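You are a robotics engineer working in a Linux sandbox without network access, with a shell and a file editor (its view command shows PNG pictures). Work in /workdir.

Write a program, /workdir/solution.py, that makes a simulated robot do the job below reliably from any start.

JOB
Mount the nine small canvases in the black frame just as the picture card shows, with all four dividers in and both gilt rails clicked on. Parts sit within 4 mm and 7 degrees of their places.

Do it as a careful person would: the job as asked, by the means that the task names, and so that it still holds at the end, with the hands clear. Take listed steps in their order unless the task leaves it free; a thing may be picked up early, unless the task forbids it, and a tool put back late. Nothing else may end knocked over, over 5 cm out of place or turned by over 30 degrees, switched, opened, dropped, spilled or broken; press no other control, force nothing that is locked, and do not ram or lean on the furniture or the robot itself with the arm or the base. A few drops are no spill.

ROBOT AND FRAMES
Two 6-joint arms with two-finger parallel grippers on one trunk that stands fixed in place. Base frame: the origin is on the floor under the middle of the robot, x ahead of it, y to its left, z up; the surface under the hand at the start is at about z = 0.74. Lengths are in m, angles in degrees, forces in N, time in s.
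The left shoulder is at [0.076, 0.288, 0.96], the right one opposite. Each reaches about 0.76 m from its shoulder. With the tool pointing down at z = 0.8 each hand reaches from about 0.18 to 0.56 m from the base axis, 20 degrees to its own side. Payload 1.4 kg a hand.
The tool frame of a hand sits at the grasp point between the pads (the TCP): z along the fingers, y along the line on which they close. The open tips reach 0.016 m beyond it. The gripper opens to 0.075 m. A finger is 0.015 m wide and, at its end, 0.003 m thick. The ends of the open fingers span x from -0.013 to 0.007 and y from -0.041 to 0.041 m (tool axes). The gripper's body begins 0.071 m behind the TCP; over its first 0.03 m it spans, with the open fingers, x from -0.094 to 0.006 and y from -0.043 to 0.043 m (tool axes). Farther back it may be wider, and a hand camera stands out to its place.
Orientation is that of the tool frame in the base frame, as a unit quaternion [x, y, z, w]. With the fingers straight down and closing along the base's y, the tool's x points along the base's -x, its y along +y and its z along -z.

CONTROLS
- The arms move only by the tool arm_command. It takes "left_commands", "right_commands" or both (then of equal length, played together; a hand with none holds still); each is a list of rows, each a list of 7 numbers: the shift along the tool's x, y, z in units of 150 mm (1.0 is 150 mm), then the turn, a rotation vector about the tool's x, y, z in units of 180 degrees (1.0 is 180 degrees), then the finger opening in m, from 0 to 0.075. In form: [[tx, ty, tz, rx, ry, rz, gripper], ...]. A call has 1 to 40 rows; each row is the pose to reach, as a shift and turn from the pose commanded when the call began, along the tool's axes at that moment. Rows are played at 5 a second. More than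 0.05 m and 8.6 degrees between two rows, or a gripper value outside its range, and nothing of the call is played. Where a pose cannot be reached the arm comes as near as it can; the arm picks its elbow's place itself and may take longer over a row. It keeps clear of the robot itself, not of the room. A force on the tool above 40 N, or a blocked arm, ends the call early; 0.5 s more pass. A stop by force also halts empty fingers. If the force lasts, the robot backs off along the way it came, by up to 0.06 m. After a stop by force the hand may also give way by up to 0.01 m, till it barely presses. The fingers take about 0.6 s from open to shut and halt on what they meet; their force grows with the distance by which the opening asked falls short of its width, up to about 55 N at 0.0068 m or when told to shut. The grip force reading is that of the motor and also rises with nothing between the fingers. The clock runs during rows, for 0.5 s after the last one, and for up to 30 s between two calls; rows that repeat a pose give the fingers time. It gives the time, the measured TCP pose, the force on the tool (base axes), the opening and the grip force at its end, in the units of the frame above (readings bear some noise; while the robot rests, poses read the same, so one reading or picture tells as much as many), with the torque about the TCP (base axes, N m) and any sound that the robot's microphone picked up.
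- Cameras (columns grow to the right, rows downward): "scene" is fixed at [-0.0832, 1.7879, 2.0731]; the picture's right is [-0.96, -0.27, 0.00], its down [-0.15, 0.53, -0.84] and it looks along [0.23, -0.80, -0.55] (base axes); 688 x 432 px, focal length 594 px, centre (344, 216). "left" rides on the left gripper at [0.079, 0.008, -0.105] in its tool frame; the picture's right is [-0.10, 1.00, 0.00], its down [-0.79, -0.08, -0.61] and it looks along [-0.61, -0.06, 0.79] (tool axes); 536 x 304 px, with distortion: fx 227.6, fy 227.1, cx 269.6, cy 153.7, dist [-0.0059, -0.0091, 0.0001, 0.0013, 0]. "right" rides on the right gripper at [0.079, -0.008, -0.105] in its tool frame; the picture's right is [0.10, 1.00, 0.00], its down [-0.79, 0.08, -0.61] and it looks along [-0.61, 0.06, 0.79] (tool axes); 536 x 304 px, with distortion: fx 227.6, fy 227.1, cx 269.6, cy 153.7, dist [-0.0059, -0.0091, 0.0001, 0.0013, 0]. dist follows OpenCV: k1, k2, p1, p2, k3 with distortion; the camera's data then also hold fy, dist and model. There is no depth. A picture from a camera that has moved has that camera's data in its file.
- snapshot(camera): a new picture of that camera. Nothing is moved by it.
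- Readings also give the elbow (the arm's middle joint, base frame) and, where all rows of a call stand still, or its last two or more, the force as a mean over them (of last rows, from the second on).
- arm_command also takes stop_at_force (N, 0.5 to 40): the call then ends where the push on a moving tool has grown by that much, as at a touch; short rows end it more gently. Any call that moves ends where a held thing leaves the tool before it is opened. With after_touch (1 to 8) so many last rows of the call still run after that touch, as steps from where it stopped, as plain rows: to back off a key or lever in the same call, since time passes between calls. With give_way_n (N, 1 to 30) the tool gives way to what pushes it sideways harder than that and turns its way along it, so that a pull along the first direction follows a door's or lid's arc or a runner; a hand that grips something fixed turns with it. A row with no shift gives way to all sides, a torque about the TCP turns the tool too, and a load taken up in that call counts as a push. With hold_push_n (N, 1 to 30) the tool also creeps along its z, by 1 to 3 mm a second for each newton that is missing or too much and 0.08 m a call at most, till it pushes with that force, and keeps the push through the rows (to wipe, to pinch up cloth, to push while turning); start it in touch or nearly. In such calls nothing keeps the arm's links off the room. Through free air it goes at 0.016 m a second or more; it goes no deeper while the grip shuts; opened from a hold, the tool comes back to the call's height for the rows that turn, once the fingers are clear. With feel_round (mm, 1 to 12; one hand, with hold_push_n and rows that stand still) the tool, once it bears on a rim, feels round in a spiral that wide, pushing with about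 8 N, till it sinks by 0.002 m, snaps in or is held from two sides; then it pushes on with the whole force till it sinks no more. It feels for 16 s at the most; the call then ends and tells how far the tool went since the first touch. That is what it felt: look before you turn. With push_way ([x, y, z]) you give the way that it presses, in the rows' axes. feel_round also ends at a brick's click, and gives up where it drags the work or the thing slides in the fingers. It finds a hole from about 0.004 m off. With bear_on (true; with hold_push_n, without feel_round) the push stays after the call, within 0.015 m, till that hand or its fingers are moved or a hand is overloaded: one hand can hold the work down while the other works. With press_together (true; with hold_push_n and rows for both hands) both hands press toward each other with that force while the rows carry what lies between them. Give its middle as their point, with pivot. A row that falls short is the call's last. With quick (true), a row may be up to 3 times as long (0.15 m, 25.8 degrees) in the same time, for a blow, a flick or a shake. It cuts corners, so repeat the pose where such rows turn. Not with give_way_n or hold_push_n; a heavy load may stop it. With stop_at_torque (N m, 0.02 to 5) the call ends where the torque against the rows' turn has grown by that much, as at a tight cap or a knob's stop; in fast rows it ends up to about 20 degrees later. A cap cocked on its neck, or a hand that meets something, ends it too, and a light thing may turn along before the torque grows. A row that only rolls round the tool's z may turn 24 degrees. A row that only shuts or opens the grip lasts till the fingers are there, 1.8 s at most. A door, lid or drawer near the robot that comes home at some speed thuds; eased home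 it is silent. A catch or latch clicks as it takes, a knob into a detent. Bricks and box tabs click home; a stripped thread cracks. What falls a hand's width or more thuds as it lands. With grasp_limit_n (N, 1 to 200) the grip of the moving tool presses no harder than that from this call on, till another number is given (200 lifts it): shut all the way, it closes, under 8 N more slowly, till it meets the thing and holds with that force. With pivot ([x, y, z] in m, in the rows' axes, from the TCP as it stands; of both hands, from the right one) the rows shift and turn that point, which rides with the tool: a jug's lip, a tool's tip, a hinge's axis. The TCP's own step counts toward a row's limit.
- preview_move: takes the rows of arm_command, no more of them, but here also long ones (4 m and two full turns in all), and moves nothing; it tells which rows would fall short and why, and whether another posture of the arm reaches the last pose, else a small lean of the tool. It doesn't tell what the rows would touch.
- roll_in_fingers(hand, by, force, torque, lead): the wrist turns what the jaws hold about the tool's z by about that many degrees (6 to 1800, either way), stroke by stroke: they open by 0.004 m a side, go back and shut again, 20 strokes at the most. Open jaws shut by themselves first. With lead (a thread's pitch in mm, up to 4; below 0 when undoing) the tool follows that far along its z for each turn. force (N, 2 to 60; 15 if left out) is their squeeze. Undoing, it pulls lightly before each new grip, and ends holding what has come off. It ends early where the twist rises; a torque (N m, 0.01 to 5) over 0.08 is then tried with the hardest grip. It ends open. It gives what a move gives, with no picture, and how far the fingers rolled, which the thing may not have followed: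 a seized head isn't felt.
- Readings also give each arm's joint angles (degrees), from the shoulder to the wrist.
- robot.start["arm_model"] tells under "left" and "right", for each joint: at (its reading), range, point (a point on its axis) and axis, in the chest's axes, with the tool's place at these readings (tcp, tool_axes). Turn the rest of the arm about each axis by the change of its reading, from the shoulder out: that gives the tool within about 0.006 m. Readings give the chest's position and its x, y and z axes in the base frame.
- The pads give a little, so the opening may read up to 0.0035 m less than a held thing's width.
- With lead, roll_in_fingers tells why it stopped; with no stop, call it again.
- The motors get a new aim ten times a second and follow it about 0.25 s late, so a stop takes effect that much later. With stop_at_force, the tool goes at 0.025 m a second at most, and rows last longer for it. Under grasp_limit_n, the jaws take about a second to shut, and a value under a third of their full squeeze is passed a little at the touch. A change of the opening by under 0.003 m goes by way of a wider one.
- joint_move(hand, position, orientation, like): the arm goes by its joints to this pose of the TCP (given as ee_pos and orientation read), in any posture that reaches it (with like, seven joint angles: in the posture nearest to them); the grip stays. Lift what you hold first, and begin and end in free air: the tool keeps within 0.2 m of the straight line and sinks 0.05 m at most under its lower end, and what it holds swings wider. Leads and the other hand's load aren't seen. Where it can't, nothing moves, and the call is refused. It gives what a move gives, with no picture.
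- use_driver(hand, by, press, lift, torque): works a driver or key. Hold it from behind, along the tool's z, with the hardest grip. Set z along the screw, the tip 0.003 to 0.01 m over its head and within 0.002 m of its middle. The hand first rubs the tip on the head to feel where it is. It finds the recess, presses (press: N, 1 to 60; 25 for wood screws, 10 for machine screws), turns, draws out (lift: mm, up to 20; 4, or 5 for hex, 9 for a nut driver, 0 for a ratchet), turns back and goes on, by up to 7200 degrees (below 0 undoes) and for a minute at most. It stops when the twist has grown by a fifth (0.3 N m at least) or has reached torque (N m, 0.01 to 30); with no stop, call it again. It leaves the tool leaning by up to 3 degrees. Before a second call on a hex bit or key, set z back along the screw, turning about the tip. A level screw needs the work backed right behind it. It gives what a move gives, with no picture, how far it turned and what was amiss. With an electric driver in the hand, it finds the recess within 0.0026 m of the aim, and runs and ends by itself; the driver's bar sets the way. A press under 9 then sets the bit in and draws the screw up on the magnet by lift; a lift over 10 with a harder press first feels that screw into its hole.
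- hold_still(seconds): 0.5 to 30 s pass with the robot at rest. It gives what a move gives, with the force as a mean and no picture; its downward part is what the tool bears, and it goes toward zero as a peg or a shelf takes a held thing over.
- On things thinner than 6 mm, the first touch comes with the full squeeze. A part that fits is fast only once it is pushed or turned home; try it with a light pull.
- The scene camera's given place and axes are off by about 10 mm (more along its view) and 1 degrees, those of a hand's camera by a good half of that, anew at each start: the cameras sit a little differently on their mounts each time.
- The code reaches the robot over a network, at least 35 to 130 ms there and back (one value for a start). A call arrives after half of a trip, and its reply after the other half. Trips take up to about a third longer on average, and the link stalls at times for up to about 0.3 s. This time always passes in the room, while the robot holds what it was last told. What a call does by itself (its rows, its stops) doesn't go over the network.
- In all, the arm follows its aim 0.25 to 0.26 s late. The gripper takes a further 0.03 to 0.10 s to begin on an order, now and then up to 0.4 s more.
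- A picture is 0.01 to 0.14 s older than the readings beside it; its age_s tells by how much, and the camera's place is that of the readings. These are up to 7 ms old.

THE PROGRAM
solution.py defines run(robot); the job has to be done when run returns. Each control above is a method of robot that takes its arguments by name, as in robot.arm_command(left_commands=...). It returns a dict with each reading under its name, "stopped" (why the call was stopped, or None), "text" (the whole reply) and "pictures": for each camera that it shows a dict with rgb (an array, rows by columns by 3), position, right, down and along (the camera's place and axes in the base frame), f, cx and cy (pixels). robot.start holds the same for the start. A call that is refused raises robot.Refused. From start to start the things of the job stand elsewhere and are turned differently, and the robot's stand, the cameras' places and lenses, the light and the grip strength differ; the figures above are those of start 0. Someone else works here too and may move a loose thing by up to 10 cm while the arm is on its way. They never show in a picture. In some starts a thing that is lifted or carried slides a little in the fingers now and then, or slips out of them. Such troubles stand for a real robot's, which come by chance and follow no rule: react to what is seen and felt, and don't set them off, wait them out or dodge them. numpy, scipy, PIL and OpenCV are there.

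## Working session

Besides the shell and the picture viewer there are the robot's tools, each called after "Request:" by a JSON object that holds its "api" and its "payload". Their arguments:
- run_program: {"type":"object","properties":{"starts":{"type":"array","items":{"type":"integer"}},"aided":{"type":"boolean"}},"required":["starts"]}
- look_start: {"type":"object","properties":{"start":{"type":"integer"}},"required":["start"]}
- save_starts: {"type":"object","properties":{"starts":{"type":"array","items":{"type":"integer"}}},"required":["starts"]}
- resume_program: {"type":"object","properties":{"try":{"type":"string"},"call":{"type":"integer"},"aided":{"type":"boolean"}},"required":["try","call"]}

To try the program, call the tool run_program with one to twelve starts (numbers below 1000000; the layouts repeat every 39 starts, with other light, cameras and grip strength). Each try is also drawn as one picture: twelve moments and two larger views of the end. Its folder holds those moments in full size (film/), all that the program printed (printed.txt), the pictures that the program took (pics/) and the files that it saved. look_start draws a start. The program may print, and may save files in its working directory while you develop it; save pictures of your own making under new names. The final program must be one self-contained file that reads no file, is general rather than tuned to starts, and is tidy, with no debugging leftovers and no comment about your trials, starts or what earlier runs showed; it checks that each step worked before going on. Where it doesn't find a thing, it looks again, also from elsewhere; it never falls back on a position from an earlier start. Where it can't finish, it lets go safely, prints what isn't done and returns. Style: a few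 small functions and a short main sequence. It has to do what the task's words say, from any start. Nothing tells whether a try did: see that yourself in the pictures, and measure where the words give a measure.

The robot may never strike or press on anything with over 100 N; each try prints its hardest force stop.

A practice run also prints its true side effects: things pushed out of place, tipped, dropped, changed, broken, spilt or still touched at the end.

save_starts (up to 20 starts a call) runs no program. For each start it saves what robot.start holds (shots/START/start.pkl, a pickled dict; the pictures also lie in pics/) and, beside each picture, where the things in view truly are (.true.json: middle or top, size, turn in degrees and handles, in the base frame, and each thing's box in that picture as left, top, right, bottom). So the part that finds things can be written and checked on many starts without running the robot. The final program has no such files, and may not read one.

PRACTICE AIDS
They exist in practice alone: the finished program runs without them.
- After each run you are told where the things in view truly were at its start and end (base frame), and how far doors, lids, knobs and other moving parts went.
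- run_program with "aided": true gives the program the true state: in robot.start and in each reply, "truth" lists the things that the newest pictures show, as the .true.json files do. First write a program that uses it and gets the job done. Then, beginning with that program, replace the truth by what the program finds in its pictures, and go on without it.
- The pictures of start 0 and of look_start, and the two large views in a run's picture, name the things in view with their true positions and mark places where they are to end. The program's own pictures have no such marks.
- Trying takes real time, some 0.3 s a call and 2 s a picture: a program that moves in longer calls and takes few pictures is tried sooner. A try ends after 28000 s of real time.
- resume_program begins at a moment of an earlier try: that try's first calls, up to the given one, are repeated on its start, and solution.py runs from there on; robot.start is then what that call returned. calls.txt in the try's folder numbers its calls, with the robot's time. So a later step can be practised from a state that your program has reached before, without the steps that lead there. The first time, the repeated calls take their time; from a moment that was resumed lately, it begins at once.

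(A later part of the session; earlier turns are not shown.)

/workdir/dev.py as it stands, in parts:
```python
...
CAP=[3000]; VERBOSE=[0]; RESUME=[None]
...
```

```bash
cd /workdir && cat src/60_job.py
```

```text
# ---------------------------------------------------------------- taking and setting down

class Hold:
    """A part in a hand. Facing turns its axes so that x points the way that the hand faces."""

    def __init__(self, arm, part, grip):
        self.arm, self.part, self.shape = arm, part, part.shape
        self.facing = turn(0, 0, 90 * round(yaw_of(grip) / 90))
        self.in_hand = inverse(grip)

    @property
    def pose(self):
        return self.arm.hand @ self.in_hand

    @property
    def gripped(self):
        return -0.003 < self.arm.gap - width(self.shape) < (0.0055 if self.part.askew else 0.0018)

    def hand_for(self, T):
        return T @ inverse(self.in_hand)

    def between(self, A, B):
        """Shift and turn from one pose of the part to another, in the axes that the hand faces."""
        return to_vector(inverse(A @ self.facing) @ B @ self.facing)

    def spread(self, along, across, up, roll, pitch, yaw):
        if abs(self.facing[0, 0]) < 0.5:
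            return across, along, up, pitch, roll, yaw
        return along, across, up, roll, pitch, yaw

    def see(self, view, others):
        """Corrects how the part lies in the fingers from a picture."""
        shape = self.shape
        if not self.gripped:
            raise Trouble(f'the {shape.name} is not in the fingers')
        if shape in BARS:
            spread = self.spread(0.002, 0.001, 0.0003, 0.3, 0.3, 1)
            seen, quality = view.fit(shape, self.pose, spread, others, (8, 5, 3, 2, 2))
            slid, ends = view.slide(shape, seen, 0.012, 0, others)
            if ends > view.slide(shape, seen, 0.0015, 0, others)[1] + 0.15:
                say('    slid %.2f' % ends, mm(inverse(seen) @ slid)[1])  # DEV
                seen, quality = view.fit(shape, slid, spread, others, (4, 3, 2, 2))
        else:
            spread = self.spread(0.002, 0.001, 0.001, 0.5, 1.5, 1)
            nudges = [shift(*x * self.facing[:3, 0]) for x in (-0.016, -0.008, 0.008, 0.016)]
            seen, quality = view.seek(shape, self.pose, spread, others, nudges, 0.4)
        say('    held %.2f' % quality, mm(inverse(self.pose @ self.facing) @ seen @ self.facing), truth_of(view, self.shape, seen @ self.facing), 'n', view.n)  # DEV
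        if quality > 0.4:
            self.in_hand = inverse(view.hand) @ seen
        self.arm.load = apply(self.in_hand, outline(shape))

    def level(self):
        """Takes the part to have turned level between the pads, as it does when pressed down."""
        hand = self.arm.hand
        about = levelled(hand, hand[2, 3] - 0.012)
        pitch = to_vector(inverse(about) @ self.pose @ self.facing)[4]
        self.in_hand = inverse(hand) @ about @ turn(0, -pitch, 0) @ inverse(about) @ self.pose


def release(bench):
    """Opens the fingers a little and lifts them off the part."""
    hold, bench.hold = bench.hold, None
    arm, hold.arm.load = hold.arm, np.zeros((0, 3))
    if hold.part.pose is not None:
        hold.part.pose = hold.pose
    arm.fingers(max(width(hold.shape), arm.gap) + 0.006)
    say('    opened', bench.sounds[-2:]) if hold.shape is RAIL else 0  # DEV
    arm.move(LIFT @ arm.goal)


def see_loose(bench, view, part):
    """Corrects a loose part's pose from close by; one that is not there becomes a missing one."""
    shape, scene, trusted, part.just_found = part.shape, bench.scene(part), part.just_found, False
    if shape in BARS:
        seen, quality = fit_bar(view, shape, part.pose, 0.004 if part.askew else 0.015, scene)
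        if not part.askew:
            quality = min(quality, 0.25 + view.slide(shape, seen, 0.003, 0.0015, scene)[1])
    else:
        steps, tilt = np.linspace(-0.02, 0.02, 5), 4 if part.askew else 0.5
        spread = (0.01, 0.01, 0.005, tilt, tilt, 4)
        nudges = [shift(x, y, 0) for x in steps for y in steps]
        seen, quality = view.seek(shape, part.pose, spread, scene, nudges, 0.7)
        motifs = motif_turns(view, shape, seen) + [0.25, 0, 0, 0]
        seen, quality = seen @ turn(0, 0, 90 * motifs.argmax()), min(quality, 0.15 + motifs.max())
        if part.askew and is_sunlit(view, part.pose @ shift(0, 0, shape.height)):
            seen, quality = max((seen, quality), fit_sunlit(view, shape, part.pose),
                                key=lambda fit: fit[1])
    say('    loose %.2f' % quality, mm(inverse(part.pose) @ seen), 'ends %.2f' % view.slide(part.shape, seen, 0.003, 0.0015, bench.scene(part))[1] if part.shape in BARS else motifs, truth_of(view, part.shape, seen), 'n', view.n)  # DEV
    clear = shape in DIVIDERS and quality > 0.5 and not part.askew
    kind = divider_kind(view, seen) if clear else shape
    others = [other for other in bench.loose(part) if other.shape is kind and kind is not shape]
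    if others:
        say('  WRONG KIND')  # DEV
        bench.forget_like(part)
        others[0].pose, others[0].askew = seen, False
    elif quality > 0.45:
        part.pose = seen
    elif not trusted:
        bench.forget_like(part)
    return part.pose is not None


def close_in(bench, hold, grip):
    """Lowers the open fingers round a part by sight."""
    arm, part, spread = hold.arm, hold.part, (0.003, 0.003, 0.002, 0.3, 0.3, 2)
    for _ in range(2):
        arm.settle(levelled(part.pose, part.pose[2, 3]) @ grip, 0.0015)
        view = arm.look()
        seen, quality = view.fit(part.shape, part.pose, spread, bench.scene(part), (6, 4, 2, 2))
        part.pose = seen if quality > 0.4 else part.pose
        miss = hold.between(hold.pose, part.pose)
        say('    at %.2f' % quality, mm(from_vector(miss)), truth_of(view, part.shape, part.pose), 'n', view.n)  # DEV
        if np.abs(miss[:3]).max() < 0.003:
            return
    if miss[2] < -0.005:
        part.misses += 1
        raise Trouble(f'the fingers do not get round the {part.shape.name}')


def opening_for(bench, part, hand):
    """The widest opening at which the fingers get round a part without meeting its neighbours."""
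    openings = width(part.shape) + np.array([0.018, 0.012, 0.007])
    depths = [intrusion(hand, hand_points(opening), bench.beside(part)) for opening in openings]
    return openings[np.argmin(np.maximum(depths, -0.003))]


def pick(bench, arm, part, grip):
    """Takes a part and lifts it; tells whether it lay where it was thought."""
    TAG[0] = 'pick ' + part.shape.name  # DEV
    deeper = min(0.004 + 0.004 * part.misses, 0.014) if part.askew else 0.0015 * (part.misses > 0)
    planned, grip = part.pose, shift(0, 0, -deeper) @ grip
    is_divider = part.shape.upright in DIVIDERS
    bench.use(arm).opening = OPEN if is_divider else opening_for(bench, part, planned @ grip)
    arm.travel(LIFT @ planned @ grip)
    if (not see_loose(bench, arm.look(), part) or distance(part.pose, planned) > 0.015
            or np.abs(part.pose - planned)[:2, :2].max() > 0.15):
        return False
    if is_divider:
        arm.fingers(opening_for(bench, part, part.pose @ grip))
    hold = Hold(arm, part, grip)
    if part.askew:
        hand = levelled(part.pose, (part.pose @ grip)[2, 3] - grip[2, 3]) @ grip
        arm.settle(shift(0, 0, 0.016 + deeper) @ hand, 0.0015)
        arm.move(hand, 0.004)
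    else:
        close_in(bench, hold, grip)
    kept = from_vector(hold.between(hold.pose, part.pose) * [1, 0, 1, 0, 1, 0])
    hold.in_hand, bench.hold = inverse(grip) @ hold.facing @ kept @ inverse(hold.facing), hold
    arm.fingers(0)
    say('    gap %.1f' % (arm.gap * 1000))  # DEV
    if not hold.gripped:
        part.misses += 1
        raise Trouble(f'the fingers missed the {part.shape.name}')
    arm.move(LIFT @ arm.goal)
    hold.see(arm.look(), bench.scene(part))
    return True


def line_up(bench, place, tolerance):
    """Brings the held part to a pose in the frame by sight; tells whether the frame was there."""
    hold, arm = bench.hold, bench.hold.arm
    for _ in range(4):
        view = arm.look()
        if not bench.see_frame(view, [(hold.shape, hold.pose)]):
            return False
        hold.see(view, [(bench.body, bench.frame)])
        miss = to_vector(inverse(bench.frame @ place) @ hold.pose)
        say('   line up', _, mm(from_vector(miss)))  # DEV
        at_ends = abs(np.radians(miss[5])) * hold.shape.half[1]
        if max(np.hypot(*miss[:2]), at_ends) < tolerance and abs(miss[2]) < 0.002:
            break
        arm.settle(hold.hand_for(bench.frame @ place), 0.6 * tolerance)
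    return True


def best_spot(bench):
    """The free spot on the bench that the held part is most easily set down on."""
    hold = bench.hold
    spots = np.array([T for T in bench.free_spots(hold.part) if T[2, 3] < BENCH + 0.008])
    ways = np.linalg.norm(spots[:, :3, 3] - hold.pose[:3, 3], axis=1)
    return spots[np.argmin(effort(hold.arm, hold.hand_for(spots)) + 5 * ways)]


def set_down(bench, spot):
    """Sets the held part down on the bench or the frame's rim."""
    hold, arm, part = bench.hold, bench.hold.arm, bench.hold.part
    TAG[0] = 'set down ' + hold.shape.name  # DEV
    arm.travel(hold.hand_for(LIFT @ spot))
    if spot[2, 3] > BENCH + 0.008:
        place = inverse(bench.frame) @ spot
        if not line_up(bench, shift(0, 0, 0.008) @ place, 0.002):
            bench.find_frame_again(arm)
            set_down(bench, best_spot(bench))
            return
        spot = bench.frame @ place
    else:
        arm.settle(hold.hand_for(shift(0, 0, 0.008) @ spot), 0.003)
    down = hold.hand_for(spot)
    press = shift(*arm.pressed(down))
    rows = arm.path(arm.goal, press @ press @ down, 0.002)
    arm.play(stirred(rows, [0.003] * len(rows)) + [press @ down] * 2)
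    say('   set down', mm(inverse(spot) @ hold.pose))  # DEV
    too_high = hold.pose[2, 3] > spot[2, 3] + 0.008
    release(bench)
    part.pose, part.askew, part.misses = levelled(part.pose, spot[2, 3]), False, 0
    if too_high:
        bench.fixed.append((levelled(spot, BENCH), np.array([0.01, 0.01]), 0.005))
        bench.forget(part)


def plan_meeting(hold, taker):
    """Where a held bar is best offered to the other hand, which takes its free end a quarter turn
    nearer to its top: (place, the bar as that hand then holds it, that hand's grip)."""
    end, bar = -0.045 * np.sign(inverse(hold.in_hand)[1, 3]), hold.shape
    options = [(shape, shift(0, end - G[1, 3], -0.003) @ G) for shape in BARS for G in grips(shape)
               if shape.upright is bar.upright and abs(shape.tipped) == abs(bar.tipped) - 90]
    places = np.array([flat(x, y, BENCH + 0.15, yaw) @ turn(0, roll, 0)
                       for x in (0.36, 0.41, 0.46) for y in (-0.06, 0, 0.06)
                       for yaw in range(0, 360, 15) for roll in (-55, -45, -35, 35, 45, 55)])
    hands = np.array([places @ bar.roll @ inverse(shape.roll) @ G for shape, G in options])
    cost = sum(effort(arm, T) + 100 * (arm.side * T[..., 1, 2] > -0.4) for arm, T in (
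        (hold.arm, hold.hand_for(places)), (taker, hands), (taker, hands @ BACK)))
    k, place = np.unravel_index(cost.argmin(), cost.shape)
    say('   meeting %.1f' % cost.min(), bar.tipped, options[k][0].tipped, mm(places[place]), joints(hold.arm.base, hold.hand_for(places[place])), joints(taker.base, hands[k, place]))  # DEV
    if cost.min() > 100:
        raise Trouble(f'the hands find no place to turn a {bar.name} over')
    return places[place], *options[k]


def hand_over(bench):
    """Passes a bar that lay on its side or back to the other hand, and so turns it."""
    hold, part = bench.hold, bench.hold.part
    TAG[0] = 'turn over ' + hold.shape.name  # DEV
    empty, = set(bench.arms) - {hold.arm}
    place, shape, grip = plan_meeting(hold, empty)
    hold.arm.travel(hold.hand_for(place))
    hand = hold.pose @ hold.shape.roll @ inverse(shape.roll) @ grip
    empty.opening, bench.busy = 0.05, set(bench.arms)
    try:
        empty.travel(hand @ BACK)
        empty.settle(hand, 0.002)
        peek(empty, hold)  # DEV
        empty.fingers(0)
        say('   taken %.1f' % (1000 * empty.gap))  # DEV
        if abs(empty.gap - width(shape)) > 0.003:
            raise Trouble(f'the other hand missed the {shape.name}')
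        part.shape, hold.arm.load = shape, np.zeros((0, 3))
        bench.hold, empty = Hold(empty, part, grip), hold.arm
    finally:
        empty.fingers(0.04)
        empty.move(empty.goal @ BACK)
        bench.use(bench.hold.arm)
    bench.hold.see(bench.hold.arm.look(), [])


def let_go(bench):
    """After trouble: sets down what is still held and lifts the empty hand. A part that was in
    the fingers has to be looked for."""
    hold = bench.hold
    if hold and hold.gripped:
        with contextlib.suppress(Trouble, Lost):
            hold.arm.move(hold.arm.within(LIFT @ hold.arm.goal))
            set_down(bench, best_spot(bench))
    if bench.hold:
        hold.part.pose = hold.pose
        bench.forget(hold.part)
        with contextlib.suppress(Trouble):
            release(bench)
    for arm in bench.busy:
        with contextlib.suppress(Trouble):
            arm.move(arm.within(shift(0, 0, max(BENCH + 0.1 - arm.hand[2, 3], 0)) @ arm.hand))


# ---------------------------------------------------------------- bringing things within reach

def drag(arm, hand, pull, push):
    """Presses the shut fingers down at a pose and draws them along."""
    arm.settle(shift(0, 0, 0.012) @ hand, 0.003)
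    down = shift(*push * arm.pressed(pull @ hand)) @ hand
    arm.play(arm.path(arm.goal, down, 0.006) + [down] * 2 + arm.path(down, pull @ down, 0.005))
    arm.move(LIFT @ pull @ hand)


def draw_clear(bench, arm, part, grip):
    """Draws a part that the fingers do not get round away from its neighbours, by its top."""
    TAG[0] = 'draw clear'  # DEV
    bench.use(arm).opening, part.misses = 0, 0
    lying = levelled(part.pose, part.pose[2, 3])
    ends = lying @ [shift(x, y, 0) for x, y in ((0.025, 0), (-0.025, 0), (0, 0.05), (0, -0.05))]
    end = ends[intrusion(ends, outline(part.shape, 0.012), bench.beside(part)).argmin()]
    hand = lying @ shift(*-grip[:2, 3], 0.008) @ grip
    say('   draw clear', mm(lying), mm(end))  # DEV
    arm.travel(LIFT @ hand)
    drag(arm, hand, end @ inverse(lying), 3)
    part.pose = end
    bench.forget(part)


def hook_pose(bench, arm, part):
    """The shut fingers over a canvas's far edge, or on its top where they get no farther, as
    steeply as the arm's reach allows; and the pull that brings the canvas nearer."""
    out = unit((part.pose[:3, 3] - arm.base) * [1, 1, 0])
    beyond = part.shape.half[0] / np.abs(out @ part.pose[:3, :2]).max() + 0.009
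    tip = part.pose[:3, 3] + beyond * out + (0, 0, part.shape.height - 0.003)
    bearing = np.degrees(np.arctan2(out[1], out[0]))
    choices = np.array(list(itertools.product(range(-20, 21, 10), range(30, 70, 3), (95, -95),
                                              (0, 0.003, 0.006, 0.03, 0.036, 0.042, 0.05))))
    hands = np.array([tip_at(tip - short * out,
                             hand_at(0, 0, 0, bearing + yaw, lean) @ turn(0, 0, roll))
< truncated lines 312-341 >
...      return (ahead / (0.025 if ahead < 0 else 0.04)) ** 2 + abs(T[1, 3] + 0.01) / 0.1

    options = [(awkward(frame) - 1, None, [])]
    for x, y in itertools.product((-0.02, -0.01, 0, 0.02, 0.05), np.arange(-0.06, 0.061, 0.02)):
        way = np.array([shift(share * (ideal + x - frame[0, 3]), share * y, 0) @ frame
                        for share in np.linspace(0.3, 1, 5)])
        blocking = [part for part in bench.loose() if part.pose[2, 3] < BENCH + 0.007
                    and intrusion(way, points, [block(part.shape, part.pose)]).max() > -0.008]
        if intrusion(way, points, bench.fixed).max() < -0.008:
            options.append((awkward(way[-1]) + 0.7 * len(blocking), way, blocking))
    return min(options, key=lambda option: option[0])[1:]


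def slide_frame(bench, target):
    """Grips the frame's rim and slides the frame to a target."""
    TAG[0] = 'draw frame'  # DEV
    planned, opening = bench.frame, width(FRAME) + 0.014
    cost, arm, grip, _, _ = plan_hop(bench.arms, FRAME, planned, [target], [], bench.obstacles(),
                                     bench.slides - 1)
    say('   slide %.1f' % cost, arm.name, mm(grip))  # DEV
    if cost == np.inf:
        return
    bench.use(arm).opening = opening
    arm.travel(LIFT @ planned @ grip)
    if bench.see_frame(arm.look()) and distance(bench.frame, planned) < 0.02:
        arm.settle(levelled(bench.frame, bench.frame[2, 3]) @ grip, 0.002)
        arm.fingers(0)
        in_hand, way = inverse(arm.hand) @ bench.frame, (target - planned)[:3, 3]
        try:
            arm.play([shift(*share * way) @ arm.goal for share in (*np.linspace(0, 1, 25), 1, 1)])
        finally:
            arm.fingers(opening)
            bench.frame = levelled(arm.hand @ in_hand, BENCH)
            arm.move(LIFT @ arm.goal)
    if not bench.see_frame(arm.look()):
        bench.find_frame_again(arm)


# ---------------------------------------------------------------- mounting and checking

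# A stroke is a list of (rows, across, height over the rim, roll, pitch, push, stir, sweep) in mm,
# degrees and N. A divider dips one lower edge into its slots and is led against their walls.
DIVIDER_STROKE = (
    (0, -2, 5, 10, 0, 0, 3, 0), (6, -2, -1, 10, 1.2, 0.5, 3, 0), (7, -2, -2, 10, 1.8, 1.5, 2, 3.5),
    (7, -2, -3, 10, 0.8, 2, 2, 3.5), (12, 5, -5, 10, 1.8, 2, 2, 3.5), (9, 2, -8, 2, 3.5, 2.5, 3, 3),
    (6, 0, -10, 0, 4.5, 3, 3, 0), (3, 0, -10, 0, 4.5, 2, 0, 0))
CANVAS_STROKE = (
    (0, 0, 4, 0, 0, 0, 3, 0), (9, 0, -3, 0, 0, 0, 4, 0), (9, 0, -10, 0, 0, 1.5, 5, 0),
    (3, 0, -10, 0, 0, 1, 0, 0))
RAIL_STROKE = (
    (0, 0, 4, 0, 0, 0, 3, 0), (9, 0, -2, 0, 0.7, 0, 4, 0), (12, 0, -7, 0, 1.5, 1.5, 5, 2),
    (9, 0, -7, 0, 2, 8, 4, 0), (3, 0, -7, 0, 2, 8, 0, 0), (3, 0, -7, 0, 2, 1, 0, 0))
# For each shape: the height of the rim, the height under which the part has gone in, the stroke.
STROKES = {SHORT: (0.01, 0.009, DIVIDER_STROKE), LONG: (0.005, 0.0045, DIVIDER_STROKE),
           RAIL: (0.007, 0.0032, RAIL_STROKE),
           **dict.fromkeys(CANVASES, (0.01, 0.0045, CANVAS_STROKE))}


def stroke(bench, place):
    """The held part's way into its place, in the frame's axes, with each row's push and stir."""
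    hold, shape = bench.hold, bench.hold.shape
    rim, _, keys = STROKES[shape]
    rows = np.concatenate([np.linspace(a[1:], b[1:], b[0] + 1)[:-1]
                           for a, b in zip(keys, keys[1:])])
    wall = np.sign(apply(inverse(bench.frame @ place @ hold.facing), hold.arm.base)[1])
    pivot = shift(inverse(hold.in_hand @ hold.facing)[0, 3], wall * shape.half[0],
                  0.005 * (shape is LONG))
    way = [place @ hold.facing
           @ shift(sweep / 1000 * np.sin(k * 0.9), wall * across / 1000, max(rim + up / 1000, 0))
           @ pivot @ turn(-wall * roll, pitch, 0) @ inverse(pivot) @ inverse(hold.facing)
           for k, (across, up, roll, pitch, _, _, sweep) in enumerate(rows)]
    return way, rows[:, 4], rows[:, 5] / 1000


def jog(hold, seat):
    """Shoves a divider to and fro between loose fingers, so that a raised end drops in."""
    arm = hold.arm
    arm.goal, arm.trim = arm.hand, np.zeros(6)
    arm.fingers(width(hold.shape) + 0.0016)
    rows = [hold.hand_for(seat @ shift(x, 0, 0.003))
            for x in 0.0055 * np.sin(np.linspace(0, 2 * np.pi, 34))]
    arm.play(stirred(rows, [0.002] * len(rows)))


def insert(bench, place):
    """Lines the held part up with its place and works it in; tells whether it went down."""
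    hold, arm, clicks = bench.hold, bench.hold.arm, bench.clicks
    TAG[0] = 'insert ' + hold.shape.name  # DEV
    rim, entered, _ = STROKES[hold.shape]
    way, pushes, stirs = stroke(bench, place)
    arm.travel(hold.hand_for(LIFT @ bench.frame @ place))
    for attempt in range(3):
        if attempt:
            arm.move(hold.hand_for(shift(0, 0, 0.006) @ bench.frame @ way[0]))
        if not line_up(bench, way[0], 0.0007):
            arm.move(LIFT @ arm.goal)
            bench.find_frame_again(arm)
            return False
        give = arm.pressed(arm.hand)
        hands = [shift(*push * give) @ hold.hand_for(bench.frame @ T)
                 for T, push in zip(way, pushes)]
        arm.play(stirred(hands, stirs * (1 + attempt / 2)))
        hold.level()
        view = arm.look()
        bench.see_frame(view, [(hold.shape, hold.pose)])
        height = hold.between(bench.frame @ place, hold.pose)[2]
        say('   stroke', attempt, mm(from_vector(hold.between(bench.frame @ place, hold.pose))), bench.sounds, truth_in_frame(view, hold.shape, place), 'n', view.n)  # DEV
        if hold.shape in DIVIDERS and 0.2 * rim < height < entered:
            jog(hold, bench.frame @ place)
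        if height < entered or bench.clicks > clicks:
            return True
        if hold.shape is RAIL:
            hold.in_hand = hold.in_hand @ shift(0, 0, np.clip(rim - height, -0.004, 0.002))
    arm.move(LIFT @ arm.goal)
    return False


def press_home(bench, place, clicks):
    """Presses on a rail with the shut fingers until that many rails are clicked on."""
    TAG[0] = 'press'  # DEV
    for push in (8, 14):
        if bench.clicks >= clicks:
            return
        seat = bench.frame @ place
        arm, grip = min(itertools.product(bench.arms, grips(RAIL)), key=lambda choice:
                        effort(choice[0], seat @ choice[1]) - (choice[0] in bench.busy))
        bench.use(arm).opening = 0
        arm.travel(LIFT @ seat @ grip)
        if not bench.see_frame(arm.look(), [(RAIL, seat)]):
            bench.find_frame_again(arm)
            continue
        top = shift(0, 0, 0.008) @ bench.frame @ place @ grip
        arm.settle(shift(0, 0, 0.008) @ top, 0.002)
        forces = np.r_[np.linspace(0, push, 12), [push] * 4, np.linspace(push, 0, 4)]
        rows = [shift(*force * arm.pressed(top)) @ top for force in forces]
        arm.play(stirred(rows, [0.002] * len(rows)))
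        say('   pressed', push, bench.sounds, mm(inverse(top) @ arm.hand))  # DEV
        arm.move(LIFT @ top)


def side_views(bench, place, points):
    """Two pictures of a place in the frame from either side, each with the frame's pose in it."""
    views = []
    for side in (1, -1):
        view = bench.check_frame(apply(place, points), from_side(bench.frame @ place, side))
        views.append((view, bench.frame))
    return views


def sits(bench, shape, place, views):
    """Whether a part sits in its place. An end that lies too high shows off to either side."""
    ends = np.array([(0, y, shape.height) for y in (-shape.half[1], shape.half[1])])
    offsets, slopes, qualities, motifs = [], [], [], []
    for view, frame in views:
        seat, spread = frame @ place, (0.004, 0.003, 0.0001, 0.05, 0.05, 3)
        seen, quality = view.fit(shape, seat, spread, [(bench.body, frame)], (8, 5, 3, 2))
        points = apply(inverse(seat) @ seen, ends)
        rays = apply(inverse(seat), view.camera[:3, 3]) - points
        offsets.append(points - ends)
        slopes.append(rays / rays[:, 2:])
        qualities.append(quality)
        motifs.append(motif_turns(view, shape, seen) if shape in CANVASES else np.eye(4)[0])
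    apart, parallax = (slopes[0] - slopes[1])[:, 0], (offsets[1] - offsets[0])[:, 0]
    heights = parallax * apart / (apart ** 2 + 0.05)
    off, motifs = np.mean(offsets, 0) + np.mean(slopes, 0) * heights[:, None], np.max(motifs, 0)
    say('   sits', shape.name, np.ravel(qualities), motifs, 'apart %.2f' % apart.mean(), 'off', np.ravel(off * 1000).round(1), truth_in_frame(view, shape, place), 'n', view.n)  # DEV
    return (min(qualities) > 0.3 and np.mean(qualities) > 0.53
            and motifs[0] > max(0.15, *motifs[1:]) and heights.max() < 0.003
            and np.abs(off[:, 0]).max() < 0.0033 and abs(off[:, 1].mean()) < 0.0038)


def confirm(bench, part, place, clicked):
    """Looks whether a part sits in its place, and notes it as mounted or as lying askew."""
    TAG[0] = 'check ' + part.shape.name  # DEV
    bench.set_place(part, place)
    try:
        views = side_views(bench, place, outline(part.shape, 0.015))
    finally:
        bench.set_place(part, None)
    if sits(bench, part.shape, place, views) or clicked:
        bench.set_place(part, place)
    else:
        part.pose = bench.frame @ shift(0, 0, 0.002) @ place
        part.askew, part.failures = True, part.failures + 1


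def mount(bench, place):
    """Puts the held part in its place and checks it; one that does not go in is set aside."""
    part, clicks = bench.hold.part, bench.clicks
    if insert(bench, place):
        release(bench)
        if part.shape is RAIL:
            press_home(bench, place, clicks + 1)
        confirm(bench, part, place, bench.clicks > clicks)
    else:
        part.failures += 1
        set_down(bench, best_spot(bench))


def inspect(bench):
    """Presses home a rail that has come off its pins, and looks once more at the canvases and
    rails; those that do not sit count as loose again."""
    for place in bench.places[RAIL]:
        press_home(bench, place, 2)
    TAG[0] = 'inspect'  # DEV
    views = side_views(bench, pose(), WHOLE_FRAME)
    for part in bench.parts:
        if part.shape not in DIVIDERS:
            place = part.place
            bench.set_place(part, None)
            if sits(bench, part.shape, place, views):
                bench.set_place(part, place)
            else:
                confirm(bench, part, place, part.shape is RAIL and bench.clicks == 2)


# ---------------------------------------------------------------- the job

def open_places(bench, part):
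    """The places in the frame that are open for a part."""
    shape, yaws = part.shape.upright, (0, 180) if part.shape in BARS else (0,)
    taken = [other.place for other in bench.mounted() if other.shape is shape]
    return [place @ turn(0, 0, yaw) for place in bench.places[shape] for yaw in yaws
            if all(distance(place, other) > 0.01 for other in taken)]


def advance(bench, part, clear_of=()):
    """Moves a part once: into its place, or to where it lies flat, can be taken better or is
    clear of the frame's way."""
    checkpoint(bench, part)  # DEV
    bench.current, part.moves = part, part.moves + 1
    if part.moves > 24:
        raise Lost(f'a {part.shape.name} does not go into its place')
    spots, places = bench.free_spots(part, clear_of), open_places(bench, part)
    aside = part.askew or part.shape.tipped or len(clear_of)
    goals, stops = (spots, []) if aside else ([bench.frame @ place for place in places], spots)
    cost, arm, grip, target, final = plan_hop(bench.arms, part.shape, part.pose, goals, stops,
                                              bench.beside(part), part.failures)
    say('%.0f' % max(a.reply['time_s'] for a in bench.arms), 'PLAN', part.shape.name, '%.1f' % cost, arm.name, 'side %.0f lean %.0f' % (yaw_of(grip), 180 - tilt_of(grip)), mm(part.pose)[[0, 1, 2, 5]].round(), mm(target)[[0, 1, 2, 5]].round(), final and not aside, 'askew' * bool(part.askew))  # DEV
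    if cost > 16 and part.shape in CANVASES and part.pose[0, 3] > 0.46 and not aside:
        fetch(bench, part)
    elif cost == np.inf:
        raise Lost(f'no way is found to move a {part.shape.name}')
    elif part.misses > 1 + 2 * part.askew and not bench.is_over_frame(part.pose):
        draw_clear(bench, arm, part, grip)
    elif pick(bench, arm, part, grip):
        if part.shape.tipped:
            while part.shape.tipped:
                hand_over(bench)
            set_down(bench, best_spot(bench))
        elif aside or not final:
            set_down(bench, target)
        else:
            mount(bench, min(places, key=lambda T: np.abs(bench.frame @ T - target).sum()))


def next_part(bench):
    """What lies askew; then grey dividers, white ones, the canvases from near to far, rails."""
    def rank(part):
        return (not part.askew, {SHORT: 0, LONG: 1, RAIL: 3}.get(part.shape.upright, 2),
                part is not bench.current, np.linalg.norm(part.pose[:3, 3] - bench.right.base))
    return min(bench.loose(), key=rank)


def next_step(bench):
    """Moves a part, or the frame: till it holds a canvas, it is kept where both arms work well."""
    part, way, blocking = next_part(bench), None, []
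    no_canvas = all(other.shape in BARS for other in bench.mounted())
    if no_canvas and bench.slides < 8 and not part.askew:
        way, blocking = way_for_frame(bench)
    if way is None:
        advance(bench, part)
    elif blocking:
        say('CLEAR', mm(bench.frame), mm(way[-1]), [part.shape.name for part in blocking])  # DEV
        advance(bench, min(blocking, key=lambda part: part.pose[1, 3]), way)
    else:
        say('DRAW', mm(bench.frame), mm(way[-1]))  # DEV
        bench.current, bench.slides = None, bench.slides + 1
        slide_frame(bench, way[-1])


def prepare(bench):
    bench.calibrate_both()
    bench.read_card()
    bench.survey()


def assemble(bench):
    for _ in range(200):
        try:
            bench.locate()
            if not bench.loose():
                inspect(bench)
            if not bench.loose():
                return
            next_step(bench)
        except Trouble as trouble:
            print('A step is taken again:', trouble)
            say('  TROUBLE', trouble)  # DEV
            if bench.current:
                bench.current.failures += 1
            let_go(bench)


def tell(bench):
    left_out = [part.shape.name for part in bench.parts if part.place is None]
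    if left_out or bench.clicks < 2:
        print(f"Not mounted: {', '.join(left_out) or 'none'}. Rails clicked on: {bench.clicks}.")
    else:
        print('All parts are mounted, and both rails are clicked on.')


def run(robot):
    bench = Bench(robot)
    try:
        prepare(bench)
        assemble(bench)
    except (Trouble, Lost, robot.Refused) as reason:
        print('Stopped:', reason)
        let_go(bench)
    with contextlib.suppress(Trouble):
        bench.use(None)
    tell(bench)
```

```bash
cd /workdir && sed -n 40,200p dev.py | grep -n "RESUME\|CAP" ; cat > solution.py <<'E'
exec(open('/workdir/dev.py').read())
RESUME[0]='050_start16/state_260.pkl'
CAP[0]=880
E
```

```text
49:    if self.reply['time_s']>CAP[0]: CAP[0]=1e9; raise Lost('dev time cap')
52:CAP=[3000]; VERBOSE=[0]; RESUME=[None]
82:        if RESUME[0]:
83:            robot.n=int(RESUME[0].split('_')[-1][:-4]); b=restore(robot,'/workdir/runs/'+RESUME[0]); Bench=lambda r:b; prepare=lambda b:0
```

Request:
{"api": "resume_program", "payload": {"try": "050_start16", "call": 260, "aided": true}}

```text
start 16: the program ran to its end; ended at 889 s after 113 calls; force stops 0; side effects: none; picture: runs/051_start16/film.png
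truly, at the start (base frame, m): floater frame middle [0.514, 0.02, 0.751], turned -93.0 degrees; short divider middle [0.482, 0.324, 0.757], turned -91.0 degrees; long divider middle [0.481, 0.28, 0.757], turned -91.0 degrees; short divider middle [0.48, 0.236, 0.757], turned -91.0 degrees; long divider middle [0.479, 0.192, 0.757], turned -91.0 degrees; moon canvas middle [0.329, -0.014, 0.751], turned -177.0 degrees; cloud canvas middle [0.622, -0.188, 0.751], turned 39.0 degrees; bird canvas middle [0.42, -0.444, 0.751], turned -61.0 degrees; mountain canvas middle [0.682, -0.436, 0.751], turned 104.0 degrees; sun canvas middle [0.448, -0.239, 0.751], turned -165.0 degrees; barn canvas middle [0.539, -0.215, 0.751], turned 170.0 degrees; lake canvas middle [0.41, -0.324, 0.751], turned -146.0 degrees; tree canvas middle [0.602, -0.366, 0.751], turned 166.0 degrees; field canvas middle [0.349, -0.214, 0.751], turned -126.0 degrees; gilt rail middle [0.519, 0.393, 0.747], turned -95.0 degrees; gilt rail middle [0.551, 0.472, 0.747], turned -82.0 degrees
truly, at the end (base frame, m): floater frame middle [0.385, -0.014, 0.751], turned -92.0 degrees; short divider middle [0.383, -0.047, 0.751], turned -92.0 degrees; long divider middle [0.418, -0.015, 0.751], turned 178.0 degrees; short divider middle [0.386, 0.019, 0.751], turned -92.0 degrees; long divider middle [0.352, -0.013, 0.751], turned 178.0 degrees; moon canvas middle [0.282, 0.169, 0.751], turned 177.0 degrees; cloud canvas middle [0.622, -0.188, 0.751], turned 39.0 degrees; bird canvas middle [0.42, -0.444, 0.751], turned -61.0 degrees; mountain canvas middle [0.682, -0.436, 0.751], turned 104.0 degrees; sun canvas middle [0.448, -0.239, 0.751], turned -165.0 degrees; barn canvas middle [0.539, -0.215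, 0.751], turned 170.0 degrees; lake canvas middle [0.41, -0.324, 0.751], turned -146.0 degrees; tree canvas middle [0.602, -0.366, 0.751], turned 166.0 degrees; field canvas middle [0.316, -0.079, 0.757], turned -92.0 degrees; gilt rail middle [0.519, 0.393, 0.747], turned -95.0 degrees; gilt rail middle [0.551, 0.472, 0.747], turned -82.0 degrees
A step is taken again: the fingers do not get round the white divider
A step is taken again: the fingers do not get round the white divider
Stopped: dev time cap
Not mounted: moon canvas, cloud canvas, bird canvas, mountain canvas, sun canvas, barn canvas, lake canvas, tree canvas, gilt rail, gilt rail. Rails clicked on: 0.
```

```bash
cd /workdir; cp final.py solution.py; cut -c1-190 runs/051_start16/log.txt | head -70
```

```text
CHECKPOINT 260 white divider
600 PLAN white divider 9.1 left side -90 lean 8 [468. 151. 738.  70.] [356.  -1. 746.  -2.] True 
    loose 1.00 [ 0.89 -0.61  1.02 -0.19  0.12  0.09] ends 0.92 T(-14 -2 0 tilt 0/1) n 0
    dip 0.03 shown 1.00
      settle [ 1.23  0.6   8.78  0.2  -0.2   0.  ]
      settle [ 1.34  0.48  8.58  0.21 -0.67  0.13]
      settle [1.72 0.31 8.49 0.26 0.14 0.11]
      settle [ 2.14  0.32  8.74 -0.07 -0.39  0.1 ]
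    at 1.00 [-2.57 -2.35 -9.46 -1.6   0.2  -0.23] T(-13 -2 1 tilt 0/2) n 1
      settle [ 2.32  0.18  9.    0.16 -0.55 -0.19]
      settle [ 2.54  0.3   9.03  0.01 -0.63  0.02]
      settle [ 2.54  0.22  8.99 -0.16 -0.37 -0.12]
      settle [ 2.63 -0.3   9.16 -0.04 -0.28  0.  ]
    at 0.98 [-3.11 -1.88 -9.67 -1.65  0.11 -0.14] T(-11 -3 1 tilt 0/2) n 2
  TROUBLE the fingers do not get round the white divider
CHECKPOINT 274 white divider
635 PLAN white divider 7.6 left side -90 lean 0 [467. 150. 739.  70.] [356.  -1. 746.  -2.] True 
    loose 0.81 [ 2.14 -0.5   0.04 -0.03  0.01  0.27] ends 0.56 T(-14 -2 1 tilt 0/2) n 3
    dip 0.04 shown 1.00
      settle [ 1.38  0.06 11.26 -0.08 -0.37  0.2 ]
      settle [ 0.85 -0.66 10.98 -0.01 -0.04 -0.03]
      settle [ 1.47  0.05 10.83  0.06 -0.28  0.09]
      settle [ 1.37 -0.15 10.93 -0.05 -0.26 -0.02]
    at 0.95 [ -1.62  -0.77 -11.33  -1.64   0.04  -0.07] T(-13 -2 1 tilt 0/2) n 4
      settle [ 1.12 -0.3  10.97  0.06 -0.28 -0.15]
      settle [ 1.24  0.33 10.88 -0.05 -0.26  0.07]
      settle [ 1.03 -0.07 10.96 -0.14 -0.13 -0.05]
      settle [ 1.12 -0.17 10.92 -0.01 -0.04 -0.05]
    at 0.93 [ -1.42  -0.75 -11.12  -1.6   -0.21   0.  ] T(-13 -3 1 tilt 0/2) n 5
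  TROUBLE the fingers do not get round the white divider
CHECKPOINT 288 white divider
670 PLAN white divider 8.5 left side -90 lean 0 [468. 151. 738.  70.] [356.  -1. 746.  -2.] True 
   draw clear [467.69 150.52 738.49   0.     0.    69.9 ] [420.73 167.71 738.49   0.     0.    69.9 ]
      settle [-0.31  1.63 -1.19  0.15  0.16  0.11]
    frame 0.83 [-0.67  0.71  0.45  0.04 -0.05  0.14]
  found white divider [437.05 162.78 737.96   0.23   0.27  70.06] 0.97 
CHECKPOINT 298 white divider
697 PLAN white divider 1.4 left side -90 lean 16 [437. 163. 738.  70.] [357.  -1. 747.  -2.] True 
    loose 1.00 [ 0.5   0.45  1.76 -0.31  0.3   0.22] ends 0.92 T(-13 -3 0 tilt 0/0) n 9
    dip 0.01 shown 1.00
      settle [ 0.36  0.99  0.19 -0.04  0.17  0.22]
    at 0.96 [-0.3  -1.62 -0.81 -0.7   0.04 -0.32] T(-13 -3 1 tilt 0/1) n 10
    gap 12.5
    held 0.88 [ 0.29 -0.45  0.   -0.03 -0.02 -0.11] T(2 -13 1 tilt 1/1) n 11
    frame 0.91 [ 0.73 -0.57 -0.12 -0.17  0.18 -0.  ]
    held 1.00 [ 0.27  0.17 -0.02 -0.06 -0.11  0.1 ] T(10 -2 -0 tilt 0/0) n 12
   line up 0 [ 4.5   4.04 34.11  0.08  9.8   0.5 ]
      settle [ 0.1   1.72 -1.25  0.16  0.23  0.12]
      settle [-1.04  0.68 -0.94  0.16  0.21 -0.04]
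      settle [ 1.29  0.11  1.03 -0.11  0.01  0.21]
      settle [ 0.27  0.21 -0.37 -0.08 -0.04 -0.11]
    frame 0.88 [-0.6   0.66 -0.17  0.07 -0.07  0.06]
    held 1.00 [ 0.06  0.2  -0.02 -0.03 -0.1   0.21] T(11 -2 1 tilt 10/10) n 13
   line up 1 [-0.29 -0.46 -0.   -0.14  0.06  0.04]
    frame 0.80 [ 0.31 -0.17  0.27 -0.15  0.15  0.39]
   stroke 0 [ 0.68 -0.79 -0.9   1.5   0.37 -0.25] [] TRUE(-0 -0 z 0..1 yaw 0) n 14
    frame 0.86 [ 0.09 -0.52 -0.49 -0.19  0.06  0.27]
    frame 0.91 [ 1.17 -0.37 -0.16  0.52  0.14 -0.16]
   sits white divider [0.81 0.68] [1. 0. 0. 0.] apart 1.35 off [ 0.   0.6  0.1  0.   0.6 -0.2] TRUE(-0 -0 z 0..0 yaw 0) n 16
CHECKPOINT 322 white divider
764 PLAN white divider 0.3 left side 90 lean 8 [479. 293. 752. -91.] [422.  -5. 746. 178.] True 
    loose 1.00 [-1.57  4.85  0.47  0.15  0.01 -1.28] ends 0.92 T(15 -0 -0 tilt 0/0) n 17
    dip 0.02 shown 1.00
      settle [-0.25  0.35 -0.42  0.18  0.28  0.24]
    at 0.92 [ 0.47 -0.98  0.45 -0.65 -0.27 -0.17] T(15 -1 -0 tilt 0/0) n 18
    gap 12.5
    held 1.00 [ 0.15 -0.16 -0.   -0.02 -0.   -0.02] T(-1 -15 -0 tilt 0/0) n 19
    frame 0.81 [ 0.28  0.24 -0.   -0.31 -0.2  -0.14]
    held 1.00 [ 0.15 -0.02 -0.01 -0.04 -0.1  -0.03] T(12 -2 -1 tilt 1/0) n 20
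   line up 0 [-3.33 -2.66 34.6  -0.4  -9.68  0.53]
```

```bash
cd /workdir && grep -n "#" final.py | cut -c1-150; grep -n "print(\|open(\|truth\|say(\|TAG\|pickle\|DEV" final.py | cut -c1-140; sed -n 1,60p final.py; rm -rf src_051; cp -r src src_051; cmp final.py solution.py && echo same
```

```text
28:# ---------------------------------------------------------------- poses (4 x 4, metres, degrees)
90:# ---------------------------------------------------------------- arm kinematics
152:# ---------------------------------------------------------------- the things, as boxes
301:# ---------------------------------------------------------------- pictures
506:# ---------------------------------------------------------------- finding things
878:# ---------------------------------------------------------------- one arm
1153:# ---------------------------------------------------------------- planning grips
1255:# ---------------------------------------------------------------- what lies where
1257:# Stations of a hand: radius and swing round its shoulder, height, yaw and lean.
1267:# Views round the frame: yaw, lean and distance.
1620:# ---------------------------------------------------------------- taking and setting down
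1878:# ---------------------------------------------------------------- bringing things within reach
1975:# ---------------------------------------------------------------- mounting and checking
1977:# A stroke is a list of (rows, across, height over the rim, roll, pitch, push, stir, sweep) in mm,
1978:# degrees and N. A divider dips one lower edge into its slots and is led against their walls.
1989:# For each shape: the height of the rim, the height under which the part has gone in, the stroke.
2146:# ---------------------------------------------------------------- the job
2223:            print('A step is taken again:', trouble)
2232:        print(f"Not mounted: {', '.join(left_out) or 'none'}. Rails clicked on: {bench.clicks}.")
2234:        print('All parts are mounted, and both rails are clicked on.')
2243:        print('Stopped:', reason)
"""Mounts nine canvases, four dividers and two gilt rails in the black frame.

The hand cameras find every part by fitting a box model to its edges. Each part is lined up
with its place by sight while it is held, set down, and looked at again before the next one.
"""
import collections
import contextlib
import itertools
import re

import cv2
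import numpy as np
from scipy.optimize import least_squares, linear_sum_assignment
from scipy.spatial import KDTree
from scipy.spatial.transform import Rotation

BENCH, REST_HEIGHT = 0.74, 0.012


class Trouble(Exception):
    """A step did not work."""


class Lost(Exception):
    """Something is not found, however it is looked for."""


# ---------------------------------------------------------------- poses (4 x 4, metres, degrees)

def pose(rotation=np.eye(3), at=(0, 0, 0)):
    result = np.eye(4)
    result[:3, :3], result[:3, 3] = rotation, at
    return result


def shift(x, y, z):
    return pose(at=(x, y, z))


def turn(x, y, z):
    return pose(cv2.Rodrigues(np.radians([float(x), y, z]))[0])


def flat(x, y, z, yaw):
    return shift(x, y, z) @ turn(0, 0, yaw)


def inverse(T):
    return pose(T[:3, :3].T, -T[:3, :3].T @ T[:3, 3])


def apply(T, points):
    return points @ T[:3, :3].T + T[:3, 3]


def carried(poses, points):
    """The points as each one of a stack of poses carries them."""
    return np.einsum('...ij,kj->...ki', poses[..., :3, :3], points) + poses[..., None, :3, 3]


same
```

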